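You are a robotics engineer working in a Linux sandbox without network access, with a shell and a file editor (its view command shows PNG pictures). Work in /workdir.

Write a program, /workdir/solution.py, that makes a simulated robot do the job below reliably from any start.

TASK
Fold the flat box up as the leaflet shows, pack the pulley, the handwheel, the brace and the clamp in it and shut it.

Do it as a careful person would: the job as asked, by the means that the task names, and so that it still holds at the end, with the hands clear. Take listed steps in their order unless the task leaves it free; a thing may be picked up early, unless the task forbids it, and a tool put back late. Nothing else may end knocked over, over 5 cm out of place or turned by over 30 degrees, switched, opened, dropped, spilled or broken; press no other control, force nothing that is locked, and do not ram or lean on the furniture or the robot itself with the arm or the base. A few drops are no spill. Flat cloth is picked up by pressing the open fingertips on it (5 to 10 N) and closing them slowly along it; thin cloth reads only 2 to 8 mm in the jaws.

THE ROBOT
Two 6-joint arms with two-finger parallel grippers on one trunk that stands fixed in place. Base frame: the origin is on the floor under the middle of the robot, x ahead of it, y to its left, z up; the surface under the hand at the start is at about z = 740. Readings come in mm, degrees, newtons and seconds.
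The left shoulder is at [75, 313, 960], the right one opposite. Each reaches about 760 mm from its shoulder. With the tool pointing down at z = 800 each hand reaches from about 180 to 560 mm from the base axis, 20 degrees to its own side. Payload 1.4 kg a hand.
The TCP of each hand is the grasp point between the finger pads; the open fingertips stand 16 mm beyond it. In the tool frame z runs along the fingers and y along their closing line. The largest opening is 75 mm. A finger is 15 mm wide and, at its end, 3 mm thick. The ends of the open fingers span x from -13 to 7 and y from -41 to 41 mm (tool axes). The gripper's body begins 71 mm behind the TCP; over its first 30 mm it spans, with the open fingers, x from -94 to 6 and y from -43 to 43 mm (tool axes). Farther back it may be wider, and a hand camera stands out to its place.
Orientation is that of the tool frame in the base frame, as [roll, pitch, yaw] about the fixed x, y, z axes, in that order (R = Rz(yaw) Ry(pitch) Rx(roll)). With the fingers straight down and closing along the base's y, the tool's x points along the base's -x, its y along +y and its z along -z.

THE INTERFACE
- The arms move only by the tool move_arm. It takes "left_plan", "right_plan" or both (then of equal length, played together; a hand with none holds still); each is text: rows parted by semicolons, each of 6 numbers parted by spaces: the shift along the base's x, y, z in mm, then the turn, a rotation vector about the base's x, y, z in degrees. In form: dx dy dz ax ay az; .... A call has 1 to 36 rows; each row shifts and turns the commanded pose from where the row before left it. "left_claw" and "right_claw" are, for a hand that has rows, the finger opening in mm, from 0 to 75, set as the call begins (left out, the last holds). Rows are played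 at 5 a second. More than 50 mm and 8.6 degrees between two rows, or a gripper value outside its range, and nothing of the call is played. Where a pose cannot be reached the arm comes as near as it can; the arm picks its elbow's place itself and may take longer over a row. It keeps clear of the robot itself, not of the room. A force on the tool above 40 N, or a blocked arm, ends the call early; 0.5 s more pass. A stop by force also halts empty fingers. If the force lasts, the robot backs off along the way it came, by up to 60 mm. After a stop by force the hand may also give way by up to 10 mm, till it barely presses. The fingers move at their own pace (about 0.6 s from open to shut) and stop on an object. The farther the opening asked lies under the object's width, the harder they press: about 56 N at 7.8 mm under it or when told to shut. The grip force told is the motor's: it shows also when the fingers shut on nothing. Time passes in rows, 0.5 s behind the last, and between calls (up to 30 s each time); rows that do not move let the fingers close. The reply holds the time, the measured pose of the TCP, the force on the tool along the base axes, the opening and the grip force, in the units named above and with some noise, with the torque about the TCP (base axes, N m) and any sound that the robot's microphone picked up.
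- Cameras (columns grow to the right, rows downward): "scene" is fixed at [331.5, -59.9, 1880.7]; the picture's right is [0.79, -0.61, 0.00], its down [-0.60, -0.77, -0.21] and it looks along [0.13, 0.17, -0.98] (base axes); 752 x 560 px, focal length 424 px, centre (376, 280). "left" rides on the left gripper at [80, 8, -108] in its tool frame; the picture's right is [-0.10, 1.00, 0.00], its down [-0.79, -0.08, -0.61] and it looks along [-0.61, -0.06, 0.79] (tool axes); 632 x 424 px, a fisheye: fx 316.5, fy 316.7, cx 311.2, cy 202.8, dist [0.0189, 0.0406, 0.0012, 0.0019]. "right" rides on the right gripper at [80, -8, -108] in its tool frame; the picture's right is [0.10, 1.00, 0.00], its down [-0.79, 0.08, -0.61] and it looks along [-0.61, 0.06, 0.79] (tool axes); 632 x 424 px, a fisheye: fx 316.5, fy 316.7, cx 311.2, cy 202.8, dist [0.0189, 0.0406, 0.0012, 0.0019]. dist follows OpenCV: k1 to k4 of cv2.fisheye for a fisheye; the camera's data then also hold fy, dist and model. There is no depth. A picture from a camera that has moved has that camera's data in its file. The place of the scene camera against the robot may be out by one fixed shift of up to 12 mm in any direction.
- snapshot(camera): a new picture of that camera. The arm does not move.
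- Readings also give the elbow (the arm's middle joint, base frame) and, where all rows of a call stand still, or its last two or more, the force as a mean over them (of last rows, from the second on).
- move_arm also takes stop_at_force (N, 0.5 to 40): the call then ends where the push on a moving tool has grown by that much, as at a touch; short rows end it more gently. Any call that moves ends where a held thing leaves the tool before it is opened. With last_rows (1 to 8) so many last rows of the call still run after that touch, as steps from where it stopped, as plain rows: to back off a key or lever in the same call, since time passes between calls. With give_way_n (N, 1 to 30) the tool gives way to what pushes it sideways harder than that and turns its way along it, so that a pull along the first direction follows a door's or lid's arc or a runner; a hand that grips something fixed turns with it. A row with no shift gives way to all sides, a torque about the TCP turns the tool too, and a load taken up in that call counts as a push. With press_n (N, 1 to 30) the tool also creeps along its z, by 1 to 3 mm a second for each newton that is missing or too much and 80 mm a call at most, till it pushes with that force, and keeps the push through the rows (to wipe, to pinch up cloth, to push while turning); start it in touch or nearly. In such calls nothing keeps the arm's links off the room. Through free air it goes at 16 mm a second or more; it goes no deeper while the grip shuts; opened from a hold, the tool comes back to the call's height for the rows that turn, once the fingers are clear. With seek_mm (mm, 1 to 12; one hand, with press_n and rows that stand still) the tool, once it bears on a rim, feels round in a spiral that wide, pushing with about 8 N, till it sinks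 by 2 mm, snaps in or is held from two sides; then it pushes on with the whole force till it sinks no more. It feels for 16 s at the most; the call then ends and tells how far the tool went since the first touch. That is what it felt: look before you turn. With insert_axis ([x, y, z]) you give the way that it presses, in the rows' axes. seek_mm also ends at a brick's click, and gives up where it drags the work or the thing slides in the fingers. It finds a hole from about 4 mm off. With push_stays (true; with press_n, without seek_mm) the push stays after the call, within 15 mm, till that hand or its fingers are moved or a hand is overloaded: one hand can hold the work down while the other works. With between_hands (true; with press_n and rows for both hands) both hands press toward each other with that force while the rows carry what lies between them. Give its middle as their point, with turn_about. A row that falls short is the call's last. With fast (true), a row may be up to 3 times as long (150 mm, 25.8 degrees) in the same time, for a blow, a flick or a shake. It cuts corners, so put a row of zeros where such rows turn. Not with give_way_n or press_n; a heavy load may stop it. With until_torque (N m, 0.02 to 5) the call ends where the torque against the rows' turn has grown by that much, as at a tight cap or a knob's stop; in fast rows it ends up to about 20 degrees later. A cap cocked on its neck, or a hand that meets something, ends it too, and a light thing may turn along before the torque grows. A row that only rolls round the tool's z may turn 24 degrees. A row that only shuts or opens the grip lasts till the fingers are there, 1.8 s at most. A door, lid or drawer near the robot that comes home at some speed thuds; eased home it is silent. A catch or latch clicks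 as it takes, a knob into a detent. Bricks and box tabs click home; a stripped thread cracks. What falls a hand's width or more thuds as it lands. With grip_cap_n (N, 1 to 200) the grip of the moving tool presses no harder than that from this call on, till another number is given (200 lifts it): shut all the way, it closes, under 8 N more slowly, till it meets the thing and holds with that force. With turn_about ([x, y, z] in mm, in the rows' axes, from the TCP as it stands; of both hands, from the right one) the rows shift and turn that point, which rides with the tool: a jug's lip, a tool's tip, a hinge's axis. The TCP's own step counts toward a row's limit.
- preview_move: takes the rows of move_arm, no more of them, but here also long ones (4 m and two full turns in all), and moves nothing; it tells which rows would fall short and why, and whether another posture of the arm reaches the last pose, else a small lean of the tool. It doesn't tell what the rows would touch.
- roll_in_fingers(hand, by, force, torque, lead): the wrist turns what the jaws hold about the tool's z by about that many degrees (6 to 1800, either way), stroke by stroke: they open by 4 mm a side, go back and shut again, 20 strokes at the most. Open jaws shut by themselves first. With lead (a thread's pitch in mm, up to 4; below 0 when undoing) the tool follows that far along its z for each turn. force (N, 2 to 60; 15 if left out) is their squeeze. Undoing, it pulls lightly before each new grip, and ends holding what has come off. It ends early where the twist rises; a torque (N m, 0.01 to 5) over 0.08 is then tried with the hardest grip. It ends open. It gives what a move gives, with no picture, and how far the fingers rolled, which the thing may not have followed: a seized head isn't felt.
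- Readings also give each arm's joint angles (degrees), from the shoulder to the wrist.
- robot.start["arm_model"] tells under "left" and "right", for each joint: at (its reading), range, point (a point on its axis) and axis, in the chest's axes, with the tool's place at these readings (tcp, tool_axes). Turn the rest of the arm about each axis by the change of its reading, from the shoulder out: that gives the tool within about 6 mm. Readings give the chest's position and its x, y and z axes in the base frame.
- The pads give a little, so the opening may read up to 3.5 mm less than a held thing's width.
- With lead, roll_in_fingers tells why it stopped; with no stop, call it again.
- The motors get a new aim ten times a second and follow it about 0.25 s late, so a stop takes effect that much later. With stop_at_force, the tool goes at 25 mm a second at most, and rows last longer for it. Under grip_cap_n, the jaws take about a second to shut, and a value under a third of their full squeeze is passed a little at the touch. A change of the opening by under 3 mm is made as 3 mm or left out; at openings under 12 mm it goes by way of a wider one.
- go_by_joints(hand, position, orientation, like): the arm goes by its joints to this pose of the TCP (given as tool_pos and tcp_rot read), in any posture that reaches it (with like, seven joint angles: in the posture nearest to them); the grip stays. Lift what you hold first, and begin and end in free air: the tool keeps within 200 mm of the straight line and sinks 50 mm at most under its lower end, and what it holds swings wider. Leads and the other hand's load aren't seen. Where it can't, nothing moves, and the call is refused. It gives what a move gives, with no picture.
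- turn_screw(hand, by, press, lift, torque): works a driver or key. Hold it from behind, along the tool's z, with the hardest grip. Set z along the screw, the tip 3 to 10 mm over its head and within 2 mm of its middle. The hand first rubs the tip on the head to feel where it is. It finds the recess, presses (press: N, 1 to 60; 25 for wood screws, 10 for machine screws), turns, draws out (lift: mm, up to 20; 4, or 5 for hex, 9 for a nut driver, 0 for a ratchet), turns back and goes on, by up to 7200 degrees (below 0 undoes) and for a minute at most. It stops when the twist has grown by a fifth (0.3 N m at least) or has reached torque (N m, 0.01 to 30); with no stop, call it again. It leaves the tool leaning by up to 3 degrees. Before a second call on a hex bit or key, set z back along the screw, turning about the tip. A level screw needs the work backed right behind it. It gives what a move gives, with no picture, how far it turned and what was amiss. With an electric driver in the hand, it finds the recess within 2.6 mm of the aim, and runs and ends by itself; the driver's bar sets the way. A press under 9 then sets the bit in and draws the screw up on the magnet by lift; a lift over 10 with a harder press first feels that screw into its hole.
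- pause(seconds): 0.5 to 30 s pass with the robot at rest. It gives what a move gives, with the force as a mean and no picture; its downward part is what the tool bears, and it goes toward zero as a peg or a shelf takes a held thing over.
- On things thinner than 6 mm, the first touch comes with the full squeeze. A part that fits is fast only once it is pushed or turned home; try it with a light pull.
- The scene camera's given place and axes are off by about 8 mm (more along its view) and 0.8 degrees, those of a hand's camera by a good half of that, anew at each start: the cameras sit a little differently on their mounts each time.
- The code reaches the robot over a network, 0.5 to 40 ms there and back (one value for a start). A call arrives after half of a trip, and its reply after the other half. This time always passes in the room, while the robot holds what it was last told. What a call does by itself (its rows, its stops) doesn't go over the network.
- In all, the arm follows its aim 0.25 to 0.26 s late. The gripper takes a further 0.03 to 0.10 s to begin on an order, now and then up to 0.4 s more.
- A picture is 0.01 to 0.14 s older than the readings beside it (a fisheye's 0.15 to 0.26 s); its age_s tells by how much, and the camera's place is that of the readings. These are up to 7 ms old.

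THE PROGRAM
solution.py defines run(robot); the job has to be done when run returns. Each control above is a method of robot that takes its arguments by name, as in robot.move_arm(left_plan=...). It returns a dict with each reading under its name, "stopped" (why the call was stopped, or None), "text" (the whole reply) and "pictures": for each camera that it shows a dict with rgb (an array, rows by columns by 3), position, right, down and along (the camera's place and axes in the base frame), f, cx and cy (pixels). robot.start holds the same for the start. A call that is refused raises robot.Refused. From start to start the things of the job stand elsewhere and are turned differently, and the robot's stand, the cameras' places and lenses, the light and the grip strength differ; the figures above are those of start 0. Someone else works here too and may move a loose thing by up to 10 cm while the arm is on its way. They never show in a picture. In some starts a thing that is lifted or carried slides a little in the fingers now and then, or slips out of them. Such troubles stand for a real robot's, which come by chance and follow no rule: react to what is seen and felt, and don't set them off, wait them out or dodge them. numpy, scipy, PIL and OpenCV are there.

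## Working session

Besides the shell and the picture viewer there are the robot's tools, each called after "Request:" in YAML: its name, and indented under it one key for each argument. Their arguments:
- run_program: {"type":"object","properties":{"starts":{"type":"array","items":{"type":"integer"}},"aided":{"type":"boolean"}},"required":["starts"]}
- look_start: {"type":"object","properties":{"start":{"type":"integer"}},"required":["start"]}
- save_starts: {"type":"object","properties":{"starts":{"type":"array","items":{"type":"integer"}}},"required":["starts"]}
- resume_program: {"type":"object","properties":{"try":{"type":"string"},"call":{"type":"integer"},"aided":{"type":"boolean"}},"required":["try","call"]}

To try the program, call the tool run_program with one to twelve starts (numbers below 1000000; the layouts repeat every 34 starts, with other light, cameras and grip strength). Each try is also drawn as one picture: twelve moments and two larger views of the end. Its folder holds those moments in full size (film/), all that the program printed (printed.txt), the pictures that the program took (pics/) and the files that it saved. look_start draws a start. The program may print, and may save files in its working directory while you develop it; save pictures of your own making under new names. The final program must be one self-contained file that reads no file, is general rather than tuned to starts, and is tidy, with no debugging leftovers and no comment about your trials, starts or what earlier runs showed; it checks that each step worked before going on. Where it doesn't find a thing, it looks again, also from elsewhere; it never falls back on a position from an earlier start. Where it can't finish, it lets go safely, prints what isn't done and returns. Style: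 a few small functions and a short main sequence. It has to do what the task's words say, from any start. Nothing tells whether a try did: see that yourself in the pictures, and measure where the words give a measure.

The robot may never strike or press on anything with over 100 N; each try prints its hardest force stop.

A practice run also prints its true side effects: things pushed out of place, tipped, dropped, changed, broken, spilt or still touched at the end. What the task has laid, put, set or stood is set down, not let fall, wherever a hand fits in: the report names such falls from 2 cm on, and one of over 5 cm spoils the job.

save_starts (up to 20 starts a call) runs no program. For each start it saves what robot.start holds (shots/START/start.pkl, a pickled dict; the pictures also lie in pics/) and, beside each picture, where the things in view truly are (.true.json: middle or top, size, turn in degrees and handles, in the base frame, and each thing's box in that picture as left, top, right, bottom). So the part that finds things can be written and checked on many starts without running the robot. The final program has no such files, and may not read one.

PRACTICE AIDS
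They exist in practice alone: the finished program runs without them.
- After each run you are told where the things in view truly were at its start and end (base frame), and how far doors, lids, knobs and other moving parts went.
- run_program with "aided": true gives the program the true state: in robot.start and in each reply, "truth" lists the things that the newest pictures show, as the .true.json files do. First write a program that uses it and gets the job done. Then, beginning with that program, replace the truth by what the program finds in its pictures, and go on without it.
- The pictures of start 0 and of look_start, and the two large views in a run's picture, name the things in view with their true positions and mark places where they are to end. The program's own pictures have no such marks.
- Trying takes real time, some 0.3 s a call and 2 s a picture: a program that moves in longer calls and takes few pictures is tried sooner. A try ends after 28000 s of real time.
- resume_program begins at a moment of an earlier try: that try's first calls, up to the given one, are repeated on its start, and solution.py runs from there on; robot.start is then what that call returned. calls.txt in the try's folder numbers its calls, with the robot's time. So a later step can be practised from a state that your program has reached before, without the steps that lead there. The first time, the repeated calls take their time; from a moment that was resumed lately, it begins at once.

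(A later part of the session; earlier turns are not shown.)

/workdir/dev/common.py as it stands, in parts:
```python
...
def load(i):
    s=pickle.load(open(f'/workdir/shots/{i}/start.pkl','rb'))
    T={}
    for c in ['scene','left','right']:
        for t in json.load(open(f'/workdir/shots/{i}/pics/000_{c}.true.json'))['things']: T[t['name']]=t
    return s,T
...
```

```bash
cd /workdir; ls; ls dev; cat dev/lib0.py dev/lib1.py dev/prim.py dev/e7.py
```

```text
dev
log.txt
pics
runs
shots
solution.py
start0
view
V.pkl
V2.pkl
armfit.py
armfit2.py
bundle.py
common.py
e1.py
e2.py
e3.py
e4.py
e5.py
e6.py
e7.py
fit0.py
grid.py
kin.py
last.sh
lib0.py
lib1.py
montage.py
prim.py
t.py
top.py
import numpy as np, cv2, pickle, time
_LOG = open('log.txt', 'w') if __name__ != '__main__' else None
def say(*a): print(*a, file=_LOG, flush=True)
from scipy.spatial.transform import Rotation as Rot
np.set_printoptions(precision=1, suppress=True, linewidth=200)
HANDS = ('left', 'right')
def rot(axis, deg):
    a = np.asarray(axis, float); return Rot.from_rotvec(a / np.linalg.norm(a) * np.radians(deg)).as_matrix()
def rpy(v): return Rot.from_euler('xyz', v, degrees=True).as_matrix()
def rvec(R): return np.degrees(Rot.from_matrix(R).as_rotvec())
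X, Y, Z = np.eye(3)
DOWN = np.diag([-1., 1., -1.])
def tool(yaw=0, tilt=0, roll=0):
    return rot(Z, yaw) @ rot(Y, -tilt) @ DOWN @ rot(Z, roll)
class Dev:
    def __init__(s, robot):
        s.r = robot; s.last = robot.start; s.n = 0; s.log = []
        s.cmd = {h: s.pose(h) for h in HANDS} if 'left_tool_pos' in s.last else {}
    def pose(s, h): return np.array(s.last[h + '_tool_pos'], float), rpy(s.last[h + '_tcp_rot'])
    def note(s, rep, tag=''):
        s.last = {**s.last, **rep}; s.n += 1; s.log.append((tag, {k: v for k, v in rep.items() if k != 'pictures'}, s.n, dict(s.cmd)))
    def resume(s, run, n):
        L = pickle.load(open('/workdir/runs/%s/log.pkl' % run, 'rb')); s.n = n
        for e in L:
            if e[2] <= n: s.cmd = dict(e[3]); s.last = {**s.last, **e[1]}; s.log.append(e)
    def show(s, h, tag=''):
        p, R = s.pose(h); c, C = s.cmd[h]
        say(s.n, tag, h[0], 'e', (p - c).round().astype(int), 'F', np.round(s.last[h + '_contact_force']).astype(int), 'w', s.last[h + '_gripper_width'], 'g', s.last[h + '_grip_force'], s.last['stopped'] or '', [l for l in s.last['text'].split('\n') if 'reach' in l or 'sound' in l or 'heard' in l] or '', angles(s) if 'truth' in s.last else '')
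    def path(s, ways, step=40, turn=8, hold=0, tag='', **kw):
        """ways: hand -> list of (p,R)"""
        K = max(len(w) for w in ways.values())
        rows = {h: [] for h in ways}
        for k in range(K):
            seg = {}
            for h, w in ways.items():
                p, R = w[min(k, len(w) - 1)]; p0, R0 = s.cmd[h]
                p = p0 if p is None else np.asarray(p, float); R = R0 if R is None else R
                seg[h] = np.r_[p - p0, rvec(R @ R0.T)]; s.cmd[h] = (p, R)
            n = max(1, *[int(np.ceil(max(np.linalg.norm(d[:3]) / step, np.linalg.norm(d[3:]) / turn) - 1e-6)) for d in seg.values()])
            for h in ways: rows[h] += [seg[h] / n] * n
        for h in ways: rows[h] += [np.zeros(6)] * hold
        N = len(rows[h])
        for i in range(0, N, 36):
            a = {h + '_plan': '; '.join(' '.join('%.3f' % v for v in r) for r in rows[h][i:i + 36]) for h in ways}
            rep = s.r.move_arm(**a, **kw); s.note(rep, tag)
            if rep['stopped']:
                for h in ways: s.show(h, tag + ' STOP')
                for h in ways: s.cmd[h] = s.pose(h)
                return rep
        for h in ways: s.show(h, tag)
        return rep
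    def go(s, h, p=None, R=None, claw=None, **kw):
        if claw is not None: kw[h + '_claw'] = claw
        return s.path({h: [(p, R)]}, **kw)
    def by(s, h, d, **kw): return s.go(h, s.cmd[h][0] + np.asarray(d, float), **kw)
    def snap(s, cam, tag=''):
        rep = s.r.snapshot(camera=cam); s.note(rep, 'snap ' + cam + ' ' + tag); return rep
    def save(s): pickle.dump(s.log, open('log.pkl', 'wb'))
def ik(h, p, R):
    """joint angles (6) and smallest margin to limits"""
    m = 1 if h == 'left' else -1
    W = np.asarray(p, float) - R @ [44, 0, 166.3] - [60, 300 * m, 960]
    a = np.arctan2(W[1], W[0]); L = rot(Z, -np.degrees(a)) @ R
    z = L[:, 2]; s5 = np.arcsin(np.clip(z[1], -1, 1)); t = np.arctan2(z[0], -z[2])
    r = np.hypot(W[0], W[1]) - 20 - 74 * np.sin(t); zz = W[2] + 74 * np.cos(t)
    l1, l2 = 264., np.hypot(245, 60); D = np.hypot(r, zz)
    c = (D * D - l1 * l1 - l2 * l2) / (2 * l1 * l2)
    e = np.arccos(np.clip(c, -1, 1))
    q2 = np.arctan2(r, zz) - np.arctan2(l2 * np.sin(e), l1 + l2 * np.cos(e))
    q3 = e + np.arctan2(60, 245); q4 = np.pi - t - q2 - q3
    B = (rot(Y, -np.degrees(t)) @ rot(X, np.degrees(s5)) @ DOWN).T @ L
    q6 = np.arctan2(B[1, 0], B[0, 0])
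    q = np.degrees([-m * a, q2, q3, q4, np.pi / 2 + m * s5, -m * q6])
    lo = np.array([-148, -88, 16, -88, 2, -118]); hi = np.array([173, 118, 175, 88, 178, 118])
    return q, min(np.min(q - lo), np.min(hi - q), (l1 + l2 - D) * (1 if c > 1 else 10))
def things(d): return {t['name']: t for t in d.last['truth']}
def angles(d): return {n[9:]: t['now'] for n, t in things(d).items() if 'now' in t and abs(t['now']) > 1.5}
class Box:
    def __init__(s, d):
        T = things(d); b = T['flat box']; s.c = np.array([*b['centre'][:2], 740.]); s.yaw = b['yaw']
        M = {'right side': (96.5, 0), 'left side': (-96.5, 0), 'front wall': (0, -84), 'back wall': (0, 84)}
        P = [(complex(*v), complex(*T['flat box ' + n]['pivot'][:2])) for n, v in M.items() if 'flat box ' + n in T] + [(0, complex(*s.c[:2]))]
        if len(P) > 3:
            P = np.array(P); m = P.mean(0); e = np.sum((P[:, 1] - m[1]) * np.conj(P[:, 0] - m[0])); e /= abs(e); c = m[1] - e * m[0]
            s.yaw = np.degrees(np.angle(e)); s.c = np.array([c.real, c.imag, 740.])
        s.R = rot(Z, s.yaw)
    def __call__(s, x, y, z): return s.c + s.R @ [x, y, z]
def tip(p, R, y=0): return np.asarray(p, float) - R @ [0, y, 16]
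CAL = {'left': (np.array([0, .4, 1.2, -1.9, .7, 2.3]), np.array([-1.8, -3.1, -.1, .4, -1.1, .4, -1.2, -.3])),
       'right': (np.array([.3, -.1, .2, -2.7, .4, 2.4]), np.array([-7.3, -2.7, -5.1, -.2, -.4, -.7, -3.5, -.2]))}
KJ = np.array([400, 400, 400, 18, 18, 18.]) / 1.2
def fk(h, q, e=np.zeros(8)):
    m = 1 if h == 'left' else -1
    R = Rot.from_rotvec(np.radians([e[3], e[4], 0])).as_matrix() @ rot(Z, -m * q[0]); p = np.array([60, 300. * m, 919]) + e[:3] + R @ [20, 0, 41]
    R = R @ rot(Y, q[1]); p = p + R @ [0, 0, 264 + e[5]]
    R = R @ rot(Y, q[2] - 90); p = p + R @ [245 + e[6], 0, 60]
    R = R @ rot(Y, q[3] - 90); p = p + R @ [0, 0, -74 - e[7]]
    R = R @ rot(X, m * (q[4] - 90)) @ rot(Z, m * q[5]) @ DOWN
    return p + R @ [44, 0, 166.3], R
def true_of(h, p, R): return fk(h, ik(h, p, R)[0] + CAL[h][0], CAL[h][1])
def jac(h, q, pt=(0, 0, 16)):
    f = lambda q: (lambda p, R: p + R @ pt)(*fk(h, q))
    return np.array([(f(q + 0.01 * e) - f(q)) / np.radians(0.01) / 1e3 for e in np.eye(6)]).T
def cmd_of(h, p, R, F=(0, 0, 0), pt=(0, 0, 16)):
    c, C = np.array(p, float), R
    for _ in range(3):
        t, T = true_of(h, c, C); c, C = c + p - t, R @ T.T @ C
    q = ik(h, c, C)[0]
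    return fk(h, q + np.degrees(jac(h, q, pt).T @ np.asarray(F, float) / KJ))
def at(h, pt, R, F=(0, 0, 0), y=0): return cmd_of(h, tip(pt, R, y), R, F, (0, y, 16))
def where(d, B, h):
    p, R = true_of(h, *d.pose(h)); return B.R.T @ (p + R @ [0, 0, 16] - B.c)
def crease(d, B, H, u, L, name, h='right', lean=0):
    """H hinge point on table (base), u outward unit"""
    v = np.cross(Z, u); yaw = np.degrees(np.arctan2(u[1], u[0]))
    R0 = max((rot(u, lean) @ tool(yaw + k) for k in (90, -90)), key=lambda R: min(118 - abs(ik(h, tip(H, rot(v, -a) @ R), rot(v, -a) @ R)[0][5]) for a in (-10, 45)))
    s = np.sign(R0[:, 1] @ u)
    def P(x, z): return H + x * u + (z - 1.5) * Z
    def pose(x, z, phi, y, fx=0, fz=0): return at(h, P(x, z), rot(v, -phi) @ R0, fx * u + fz * Z, y=s * y)
    def go(poses, claw=None, tag='', **k):
        if claw is not None: k[h + '_claw'] = claw
        d.path({h: poses}, tag=name + ' ' + tag, **k)
        p, Q = true_of(h, *d.pose(h)); w = d.last[h + '_gripper_width']; C = Box(d); Hn = C.c + C.R @ B.R.T @ (H - B.c)
        f = lambda y: np.array([(p + Q @ [0, s * y, 16] - Hn) @ u, (p + Q @ [0, s * y, 16] - Hn)[2] + 1.5])
        say('     A', f(-w / 2), 'B', f(w / 2), 'moved', round((Hn - H) @ u))
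    a = L + 5 - 75; F = 26
    go([pose(a, 70, -3.5, -37.5), pose(a, 10, -3.5, -37.5)], 75, 'hover', grip_cap_n=12)
    go([pose(a, 3, -3.5, -37.5)] + [pose(a, 3, -3.5, -37.5, 0, -F * k / 3) for k in (1, 2, 3)], tag='pin', step=6, hold=1)
    for top, w0 in ((15, 69), (25, 68)):
        go([pose(a, 3, -3.5, -w0 / 2, 0, -F)], w0 - (12 if top < 20 else 22), 'pinch', hold=7)
        go([pose(a, 3, phi, -(w0 - (phi + 3.5) ** 2 / (110 if top < 20 else 70)) / 2, -2, -F) for phi in np.linspace(-3.5, top, 6)[1:]], tag='lift', turn=2.5, hold=1)
        go([pose(a, 3, top, -37.5, 0, -F)], 75, 'open', hold=0)
        if top < 20: go([pose(a, 3, phi, -37.5, 0, -F) for phi in (8, -3)], tag='back', turn=5)
    go([pose(a, 3, 25, -37.5), pose(a, 12, 10, -37.5)], tag='unpin', step=8)
    ex = L * np.cos(np.radians(25))
    go([pose(ex + 8, 30, -10, 22), pose(ex + 6, 3.5, -10, 22)], 44, 'straddle', hold=1, grip_cap_n=200)
    go([pose(ex - 10, 7.5, -10, 0)], 26, 'close', hold=1)
    go([pose(ex - 10, 7.5, -10, 0)], 0, 'close', grip_cap_n=20, hold=6)
    r = L - 12
    def arc(th, r, off=0): e = np.radians(th); return r * np.cos(e) + off * np.sin(e), 1.5 + r * np.sin(e) - off * np.cos(e)
    go([pose(ex - 13, 13, -10, 0)], tag='rise', step=2, hold=2)
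    go([pose(*arc(80, r), -10, 0)], tag='rise', step=2, hold=3)
    go([pose(*arc(th, r), th - 90, 0, 0, -3) for th in range(85, 136, 10)], 0, 'turn', grip_cap_n=200, turn=5, hold=1)
    go([pose(*arc(135, r), 45, 0, -4, -10)], tag='load', step=5)
    go([pose(*arc(137, r, 1.5), 42, 12, -4, -11)], 24, 'open', hold=1)
    go([pose(*arc(th, r, 1.5), phi, 12, fx, fz) for th, phi, fx, fz in ((145, 30, -4, -12), (155, 18, -3, -13), (167, 8, -2, -15), (178, 2, 0, -20))], tag='flat', step=6, turn=5, hold=2)
    d.snap(h)
    go([pose(*arc(th, r, 1.5), 2, 12, fx, fz) for th, fx, fz in ((160, -2, -12), (140, -3, -7), (120, -2, -3), (100, 0, 0), (80, 0, 0))], tag='release', step=10)
    go([pose(6, 80, 0, 0)], tag='up', hold=1)
def run(robot):
    d = Dev(robot); d.resume('021_start5', 2); B = Box(d)
    crease(d, B, B(0, 290, 0), B.R[:, 1], 39.2, 'flap')
    d.save()
```

View /workdir/start0/pics/000_scene.png

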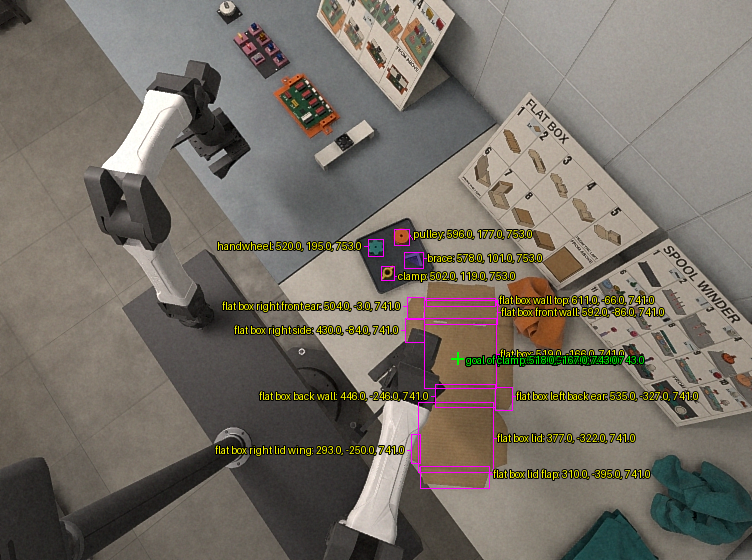

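```bash
cd /workdir; ls -t view | head -50; ls runs; cat dev/common.py dev/fit0.py dev/last.sh dev/grid.py; cat dev/e5.py
```

```text
g.jpg
a.png
a.jpg
t1.jpg
t0.jpg
m5.jpg
m4.jpg
m3.jpg
m2.jpg
m1.jpg
m0.jpg
003_start5
004_start5
005_start5
006_start5
007_start5
007_start6
008_start5
009_start5
010_start5
011_start5
012_start5
013_start5
014_start5
015_start5
016_start5
017_start5
018_start5
019_start5
020_start5
021_start5
022_start5
import pickle, json, numpy as np, cv2
def load(i):
    s=pickle.load(open(f'/workdir/shots/{i}/start.pkl','rb'))
    T={}
    for c in ['scene','left','right']:
        for t in json.load(open(f'/workdir/shots/{i}/pics/000_{c}.true.json'))['things']: T[t['name']]=t
    return s,T
def project(cam,P):
    P=np.asarray(P,float)
    d=P-np.asarray(cam['position'],float)
    x=d@np.asarray(cam['right']);y=d@np.asarray(cam['down']);z=d@np.asarray(cam['along'])
    if 'dist' in cam:
        r=np.hypot(x,y)+1e-9; th=np.arctan2(r,z); k=cam['dist']; t2=th*th
        td=th*(1+t2*(k[0]+t2*(k[1]+t2*(k[2]+t2*k[3]))))
        return np.stack([cam['cx']+cam['f']*td*x/r,cam['cy']+cam['fy']*td*y/r],-1)
    return np.stack([cam['cx']+cam['f']*x/z,cam['cy']+cam['f']*y/z],-1)
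def topview(cam,x0=100,x1=850,y0=-750,y1=500,z=742,s=1.0):
    xs=np.arange(x1,x0,-1/s); ys=np.arange(y1,y0,-1/s)
    X,Y=np.meshgrid(xs,ys,indexing='ij')
    uv=project(cam,np.stack([X,Y,np.full_like(X,z)],-1)).astype(np.float32)
    return cv2.remap(cam['rgb'],uv[...,0],uv[...,1],cv2.INTER_CUBIC)
def loadpic(f):
    c=json.load(open(f[:-4]+'.json')); c['rgb']=cv2.imread(f)[:,:,::-1].copy()
    for k in ('position','right','down','along'): c[k]=np.array(c[k],float)
    return c
def boxview(cam,c,yaw,x0=-170,x1=170,y0=-210,y1=350,s=3,z=743):
    xs=np.arange(x0,x1,1/s); ys=np.arange(y0,y1,1/s)
    Yb,Xb=np.meshgrid(ys,xs)
    a=np.radians(yaw)
    P=np.stack([c[0]+Xb*np.cos(a)-Yb*np.sin(a),c[1]+Xb*np.sin(a)+Yb*np.cos(a),np.full_like(Xb,z)],-1)
    uv=project(cam,P).astype(np.float32)
    return cv2.remap(cam['rgb'],uv[...,0],uv[...,1],cv2.INTER_CUBIC)[:,:,::-1].copy()
import sys, glob; sys.path.insert(0,'/workdir/dev')
from common import *
from scipy.spatial.transform import Rotation as Rot
from scipy.optimize import least_squares
from scipy.ndimage import map_coordinates
np.set_printoptions(precision=1, suppress=True, linewidth=200)
HALF=np.array([(0,-186),(37,-186),(38,-189),(68,-189),(69,-186),(91,-186),(94,-139),(94,-132.5),(97,-132.5),(97,-81),(100,-81),(100,-139.5),(133,-139.5),(143,-120),(143,-81),(145,-81),(145,81),(143,81),(143,118),(133,136),(100,136),(100,81),(97,81),(97,132),(93.5,132),(93.5,139),(103,141),(113,148),(122,163),(131.5,184),(131.5,270),(93.5,284),(93.5,290),(87,290),(75,329),(0,329)],float)
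SLOT=np.array([(35,-80),(35,-74),(72,-74),(72,-80)],float)
def segs(H,S):
    s=[(H[i],H[i+1]) for i in range(len(H)-1)]+[(S[i],S[(i+1)%4]) for i in range(4)]
    s=np.array(s); m=s[:,::-1]*[-1,1]
    return np.concatenate([s,m])
def samples(H,S,gap=5):
    sg=segs(H,S); idx=[];tt=[]
    for i,(a,b) in enumerate(sg):
        L=np.linalg.norm(b-a)
        if L<2.5: continue
        n=max(1,int(L/gap)); idx+=[i]*n; tt+=list((np.arange(n)+.5)/n)
    return np.array(idx),np.array(tt)
def pts(H,S,idx,tt,z=3):
    sg=segs(H,S)[idx]; d=sg[:,1]-sg[:,0]; P=sg[:,0]+d*tt[:,None]; d/=np.linalg.norm(d,axis=1)[:,None]
    return np.c_[P,np.full(len(P),z)],np.c_[d,np.zeros(len(P))]
def camT(cam,c,yaw):
    Rb=Rot.from_euler('z',yaw,degrees=True).as_matrix()
    A=np.array([cam['right'],cam['down'],cam['along']]); A=Rot.from_matrix(A).as_matrix()
    return Rb.T@(cam['position']-np.array([c[0],c[1],740])),A@Rb
def proj(cam,p,A,P): return project({**cam,'position':p,'right':A[0],'down':A[1],'along':A[2]},P)
def upd(p,A,x): return p+x[:3],A@Rot.from_rotvec(np.radians(x[3:6])).as_matrix().T
def feat(cam):
    f=cam['rgb'].astype(np.float32); return cv2.GaussianBlur(f[...,0]-f[...,2],(0,0),0.7), cv2.GaussianBlur(f.sum(2)/3,(0,0),0.7)
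def match(cam,F,p,A,P,D,r):
    uv=proj(cam,p,A,P); out=np.c_[D[:,1],-D[:,0],D[:,2]]
    t=proj(cam,p,A,P+D*.5)-uv; t/=np.linalg.norm(t,axis=1)[:,None]; n=np.c_[t[:,1],-t[:,0]]
    n*=np.sign(((proj(cam,p,A,P+out*.5)-uv)*n).sum(1))[:,None]
    s=np.arange(-r-2,r+2.01,.5); q=uv[:,None]+n[:,None]*s[None,:,None]
    v=map_coordinates(F[0],[q[...,1]-OFF,q[...,0]-OFF],order=1,cval=np.nan)
    g=np.nan_to_num(v[:,:-4]-v[:,4:]); k=np.clip((g*(1-.3*(s[2:-2]/(r+1))**2)).argmax(1),1,g.shape[1]-2); i=np.arange(len(k))
    a,b,c=g[i,k-1],g[i,k],g[i,k+1]; o=s[2:-2][k]+.5*np.clip(.5*(a-c)/np.minimum(a-2*b+c,-1e-6),-1,1)
    e=uv+n*o[:,None]; w=e+n*7
    lum=map_coordinates(F[1],[w[:,1],w[:,0]],order=1,cval=0)
    ok=(b>12)&(((P-p)@A[2])>20)&(lum>75)&np.isfinite(v[:,len(s)//2])
    return e,n,ok
OFF=0.5
def fit(cam,p,A,H=HALF,S=SLOT,radii=(30,20,12,8,4,3,2)):
    F=feat(cam); idx,tt=samples(H,S); P,D=pts(H,S,idx,tt); p0,A0=p,A; x=np.zeros(6)
    for r in radii:
        e,n,ok=match(cam,F,p,A,P,D,r)
        f=lambda x: np.r_[((proj(cam,*upd(p0,A0,x),P[ok])-e[ok])*n[ok]).sum(1),x*[.02,.02,.02,.1,.1,.1]*r/4]
        x=least_squares(f,x,loss='cauchy',f_scale=max(.5,r/5)).x; p,A=upd(p0,A0,x)
    res=f(x)[:-6]
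    return p,A,x,(idx[ok],tt[ok],e[ok],n[ok]),res
if __name__=='__main__':
    V=[]
    for run,c,yaw in (('007_start5',(483,-30),173.7),('007_start6',(456,-202),162)):
        for f in sorted(glob.glob(f'runs/{run}/pics/*.png'))[3:]:
            cam=loadpic(f); p,A=camT(cam,c,yaw); p,A,x,m,res=fit(cam,p,A)
            good=(np.abs(res)<1.5)
            print(f[-22:],x,len(res),good.mean().round(2),np.median(np.abs(res)).round(2))
            if good.mean()>.6 and len(res)>60: V.append((f,p,A))
    pickle.dump(V,open('dev/V.pkl','wb'))
r=$(ls -d /workdir/runs/* | tail -1); cut -c1-${3:-200} $r/log.txt | tail -n ${1:-40}; [ "${2:-0}" != 0 ] && python3 /workdir/dev/grid.py 3 0.8 $(ls $r/pics/*.png | tail -$2); true
import sys, cv2, numpy as np, glob
# usage: grid.py cols scale files...
cols=int(sys.argv[1]); sc=float(sys.argv[2]); fs=sys.argv[3:]
ims=[]
for f in fs:
    im=cv2.imread(f); im=cv2.resize(im,None,fx=sc,fy=sc,interpolation=cv2.INTER_AREA if sc<1 else cv2.INTER_CUBIC)
    cv2.putText(im,f.split('/')[-1][:-4],(5,18),0,0.6,(0,255,255),2); ims.append(im)
h=max(i.shape[0] for i in ims); w=max(i.shape[1] for i in ims)
ims=[cv2.copyMakeBorder(i,0,h-i.shape[0],0,w-i.shape[1],0) for i in ims]
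while len(ims)%cols: ims.append(np.zeros_like(ims[0]))
cv2.imwrite('/workdir/view/g.jpg',np.vstack([np.hstack(ims[k:k+cols]) for k in range(0,len(ims),cols)]),[1,90])
def run(robot):
    d = Dev(robot); d.n = 21
    d.by('right', [0, -10, 80], hold=1); d.cmd['right'] = d.pose('right'); d.snap('scene'); B = Box(d); B.yaw = 173.9; B.R = rot(Z, B.yaw)
    u = B.R[:, 1]; v = np.cross(Z, u)
    R0 = tool(B.yaw - 180)
    d.go('right', *at('right', B(0, 360, 60), rot(v, -45) @ R0 if 0 else rot(v, 45) @ R0), claw=0)
    L = tool(-55, 45)
    d.go('left', *at('left', B(0, 190, 80), L), claw=60); d.go('left', *at('left', B(0, 190, 2), L), step=15)
    d.go('left', *at('left', B(0, 190, 0), L, -18 * Z), step=4, hold=1)
    B = Box(d); B.yaw = 173.9; B.R = rot(Z, B.yaw); say(B.c)
    def g(th, r=28, f=0):
        e = rot(v, -th) @ u; n = np.cross(e, v); lean = np.interp(th, [30, 90, 150], [50, 35, 0])
        return at('right', B(0, 290, 1.5) + r * e - 4 * n, rot(v, lean) @ R0, f * n)
    d.go('right', *at('right', B(0, 345, 7), rot(v, 50) @ R0))
    for top in (90, 120, 150, 180):
        d.path({'right': [g(th, f=min(8, th / 10)) for th in range(15, top + 1, 15)]}, step=10, hold=2, tag='top%d' % top); say(Box(d).c)
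        d.snap('right')
        d.path({'right': [g(th) for th in list(range(top - 30, 14, -15)) + [15]]}, step=20, hold=2, tag='free')
    rep = robot.pause(seconds=20); d.note(rep); say(angles(d))
    d.save()
```

```bash
cd /workdir; ls runs/022_start5 runs/022_start5/film; cat runs/022_start5/calls.txt | head -40; cat runs/022_start5/log.txt | cut -c1-160; python3 - <<'E'
import json
for t in json.load(open('shots/5/pics/000_scene.true.json'))['things']: print(t)
E
```

```text
runs/022_start5:
calls.txt
film
film.png
log.pkl
log.txt
pics
printed.txt
solution.py

runs/022_start5/film:
00_0s.png
01_2s.png
02_7s.png
03_7s.png
04_14s.png
05_20s.png
06_26s.png
07_32s.png
08_37s.png
09_37s.png
10_43s.png
11_44s.png
1 2.0 s move_arm
2 2.0 s snapshot
3 4.0 s move_arm
4 6.3 s move_arm
5 7.2 s move_arm
6 10.2 s move_arm
7 10.9 s move_arm
8 12.0 s move_arm
9 14.1 s move_arm
10 16.9 s move_arm
11 18.1 s move_arm
12 20.1 s move_arm
13 21.6 s move_arm
14 22.6 s move_arm
15 26.3 s move_arm
16 28.0 s move_arm
17 31.5 s move_arm
18 34.6 s move_arm
19 36.4 s move_arm
20 37.3 s move_arm
21 40.2 s move_arm
22 40.2 s snapshot
23 42.6 s move_arm
24 43.7 s move_arm
3 flap hover r e [ 0  0 -1] F [0 0 1] w 74.9 g 0.1   {}
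     A [-30.2   9.4] B [44.6  5.1] moved 0
4 flap pin r e [-13  13  16] F [-1  5 24] w 74.5 g 0.1   {}
     A [-27.2  -0.9] B [47.2 -2.8] moved 0
5 flap pinch STOP r e [-15  11  19] F [-3  0  3] w 69.1 g 0.1 stopped in row 3 (right hand): the force on the tool passed its limit at 40 N (the readings are fr
     A [-27.    2.4] B [42.  -0.1] moved 0
6 flap lift r e [-18 -12  19] F [ 1 -2 28] w 70.9 g 0.1   {}
     A [-30.   -0.7] B [38.2 18.6] moved 0
7 flap open r e [-16  -6  17] F [ 1  1 29] w 74.2 g 0.0   {}
     A [-26.6  -0.8] B [44.6 19.9] moved 0
8 flap back r e [-13  11  15] F [ 1  1 28] w 74.9 g 0.0   {}
     A [-25.8  -1.5] B [49.1 -3.2] moved 0
9 flap pinch r e [-14   8  15] F [ 0  0 29] w 68.4 g 13.6   {}
     A [-27.2  -1.9] B [41.2 -3.5] moved 3
10 flap lift r e [-21 -26  26] F [-2 -3 25] w 58.3 g 8.5   {'lid flap': 51.1}
     A [-27.3  -0. ] B [24.5 26.6] moved 3
11 flap open r e [-19 -19  23] F [-2  1 24] w 74.2 g 0.0   {'lid flap': 21.4}
     A [-24.6  -0. ] B [41.3 34.1] moved 3
12 flap unpin r e [ 2 -2 -3] F [ 6  1 -2] w 74.9 g 0.1   {'lid flap': 21.4}
     A [-29.2   8.8] B [44.3 22.9] moved 1
13 flap straddle r e [ 1 -2 -2] F [0 0 1] w 43.9 g 0.1   {'lid flap': 21.4}
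     A [-0.5  9.1] B [42.8  2. ] moved 1
14 flap close r e [ 1 -1 -3] F [1 1 0] w 25.9 g 0.5   {'lid flap': 20.3}
     A [13.1  7. ] B [38.7  2.8] moved 1
15 flap close r e [ 2 -1  1] F [ 3 -2  6] w 16.6 g 16.5   {'lid flap': 27.6}
     A [16.8 10.2] B [33.1  7.4] moved 1
16 flap rise r e [ 1 -2  0] F [-1  0  5] w 13.7 g 16.4   {'lid flap': 34.4}
     A [16.8 13.7] B [30.3 11.4] moved 1
17 flap rise r e [2 2 0] F [-2  1  4] w 2.5 g 25.9   {'lid flap': 75.5}
     A [ 7.7 28.4] B [10.1 28. ] moved -7
18 flap turn r e [-1 -6  7] F [7 4 6] w 2.2 g 24.0   {'lid flap': 135.3}
     A [-18.9  21.2] B [-17.3  22.8] moved 2
19 flap load r e [ -8 -20  22] F [-4 -1 11] w 2.5 g 25.0   {'lid flap': 137.7}
     A [-22.1  17.5] B [-20.4  19.3] moved 2
20 flap open r e [ -9 -24  22] F [ 3 -1 11] w 24.1 g 0.0   {'lid flap': 134.9}
     A [-36.9   2.4] B [-19.2  18.8] moved 2
21 flap flat r e [-10 -11  12] F [ 2  1 22] w 24.5 g 0.6   {'lid flap': 172.0}
     A [-42.4   0. ] B [-18.    1.8] moved 0
23 flap release r e [ 1 -2 -3] F [-3  1  1] w 24.5 g 0.1   {'lid flap': 92.0}
     A [-1.2 23.9] B [23.3 25. ] moved -15
24 flap up r e [ 2 -3 -4] F [ 2  0 -1] w 24.5 g 0.1   {'lid flap': 87.9}
     A [ 9.4 76. ] B [33.9 76.2] moved -13
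{'name': 'flat box', 'centre': [483.0, -30.0, 741.0], 'size': [193.0, 168.0, 3.0], 'yaw': 174.0, 'tilt': 0, 'foot_top_z': [740.0, 743.0], 'box': [359, 291, 469, 388]}
{'name': 'pulley', 'centre': [395.0, 237.0, 753.0], 'size': [42.0, 42.0, 18.0], 'yaw': 27.0, 'tilt': 0, 'foot_top_z': [744.0, 762.0], 'box': [323, 228, 343, 248]}
{'name': 'flat box inside', 'top': [483.0, -31.0, 743.0], 'size': [166.0, 131.0], 'yaw': 174.0}
{'name': 'handwheel', 'centre': [465.0, 272.0, 753.0], 'size': [44.0, 40.0, 18.0], 'yaw': 37.0, 'tilt': 0, 'foot_top_z': [744.0, 762.0], 'box': [348, 205, 368, 225]}
{'name': 'brace', 'centre': [360.0, 306.0, 753.0], 'size': [40.0, 40.0, 18.0], 'yaw': 19.0, 'tilt': 0, 'foot_top_z': [744.0, 762.0], 'box': [296, 211, 321, 229]}
{'name': 'clamp', 'centre': [429.0, 342.0, 753.0], 'size': [46.0, 26.0, 18.0], 'yaw': 52.0, 'tilt': 0, 'foot_top_z': [744.0, 762.0], 'box': [327, 183, 339, 204]}
{'name': 'order tray', 'centre': [412.0, 289.0, 745.0], 'size': [170.0, 170.0, 11.0], 'yaw': 27.0, 'tilt': 0, 'foot_top_z': [740.0, 751.0], 'box': [282, 179, 385, 260]}
{'name': 'flat box right side', 'centre': [363.0, -16.0, 741.0], 'moves': 'turns', 'axis': [0.11, 0.99, 0.0], 'pivot': [387.0, -19.0, 741.0], 'now': 0.0, 'shut_open': [90.0, 0.0], 'box': [346, 312, 377, 393]}
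{'name': 'flat box right back ear', 'centre': [351.0, -123.0, 741.0], 'handles': [[353.0, -144.0, 741.0]], 'moves': 'turns', 'axis': [-0.99, 0.11, 0.0], 'pivot': [353.0, -96.0, 741.0], 'now': 0.0, 'shut_open': [90.0, 0.0], 'box': [355, 387, 382, 418]}
{'name': 'flat box right front ear', 'centre': [375.0, 93.0, 741.0], 'handles': [[382.0, 115.0, 741.0]], 'moves': 'turns', 'axis': [0.99, -0.11, 0.0], 'pivot': [371.0, 64.0, 741.0], 'now': -0.0, 'shut_open': [90.0, 0.0], 'box': [344, 286, 358, 314]}
{'name': 'flat box right lid wing', 'centre': [349.0, -230.0, 741.0], 'handles': [[334.0, -240.0, 741.0]], 'moves': 'turns', 'axis': [0.11, 0.99, 0.0], 'pivot': [368.0, -229.0, 741.0], 'now': 0.0, 'shut_open': [90.0, 0.0], 'box': [371, 415, 403, 492]}
{'name': 'flat box inner wall', 'centre': [501.0, 132.0, 741.0], 'handles': [[503.0, 147.0, 741.0]], 'moves': 'turns', 'axis': [0.99, -0.11, 0.0], 'pivot': [498.0, 108.0, 741.0], 'now': 0.0, 'shut_open': [90.0, 0.0], 'box': [352, 249, 439, 286]}
{'name': 'flat box back wall', 'centre': [471.0, -137.0, 741.0], 'moves': 'turns', 'axis': [-0.99, 0.11, 0.0], 'pivot': [474.0, -113.0, 741.0], 'now': -0.0, 'shut_open': [90.0, 0.0], 'box': [377, 367, 475, 413]}
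{'name': 'flat box wall top', 'centre': [498.0, 105.0, 741.0], 'moves': 'turns', 'axis': [0.99, -0.11, 0.0], 'pivot': [498.0, 102.0, 741.0], 'now': -0.0, 'shut_open': [90.0, 0.0], 'box': [355, 268, 439, 289]}
{'name': 'flat box front wall', 'centre': [495.0, 78.0, 741.0], 'moves': 'turns', 'axis': [0.99, -0.11, 0.0], 'pivot': [492.0, 54.0, 741.0], 'now': -0.0, 'shut_open': [90.0, 0.0], 'box': [354, 270, 447, 310]}
{'name': 'flat box lid', 'centre': [459.0, -240.0, 741.0], 'moves': 'turns', 'axis': [-0.99, 0.11, 0.0], 'pivot': [468.0, -161.0, 741.0], 'now': 0.0, 'shut_open': [90.0, 0.0], 'box': [385, 391, 497, 496]}
```

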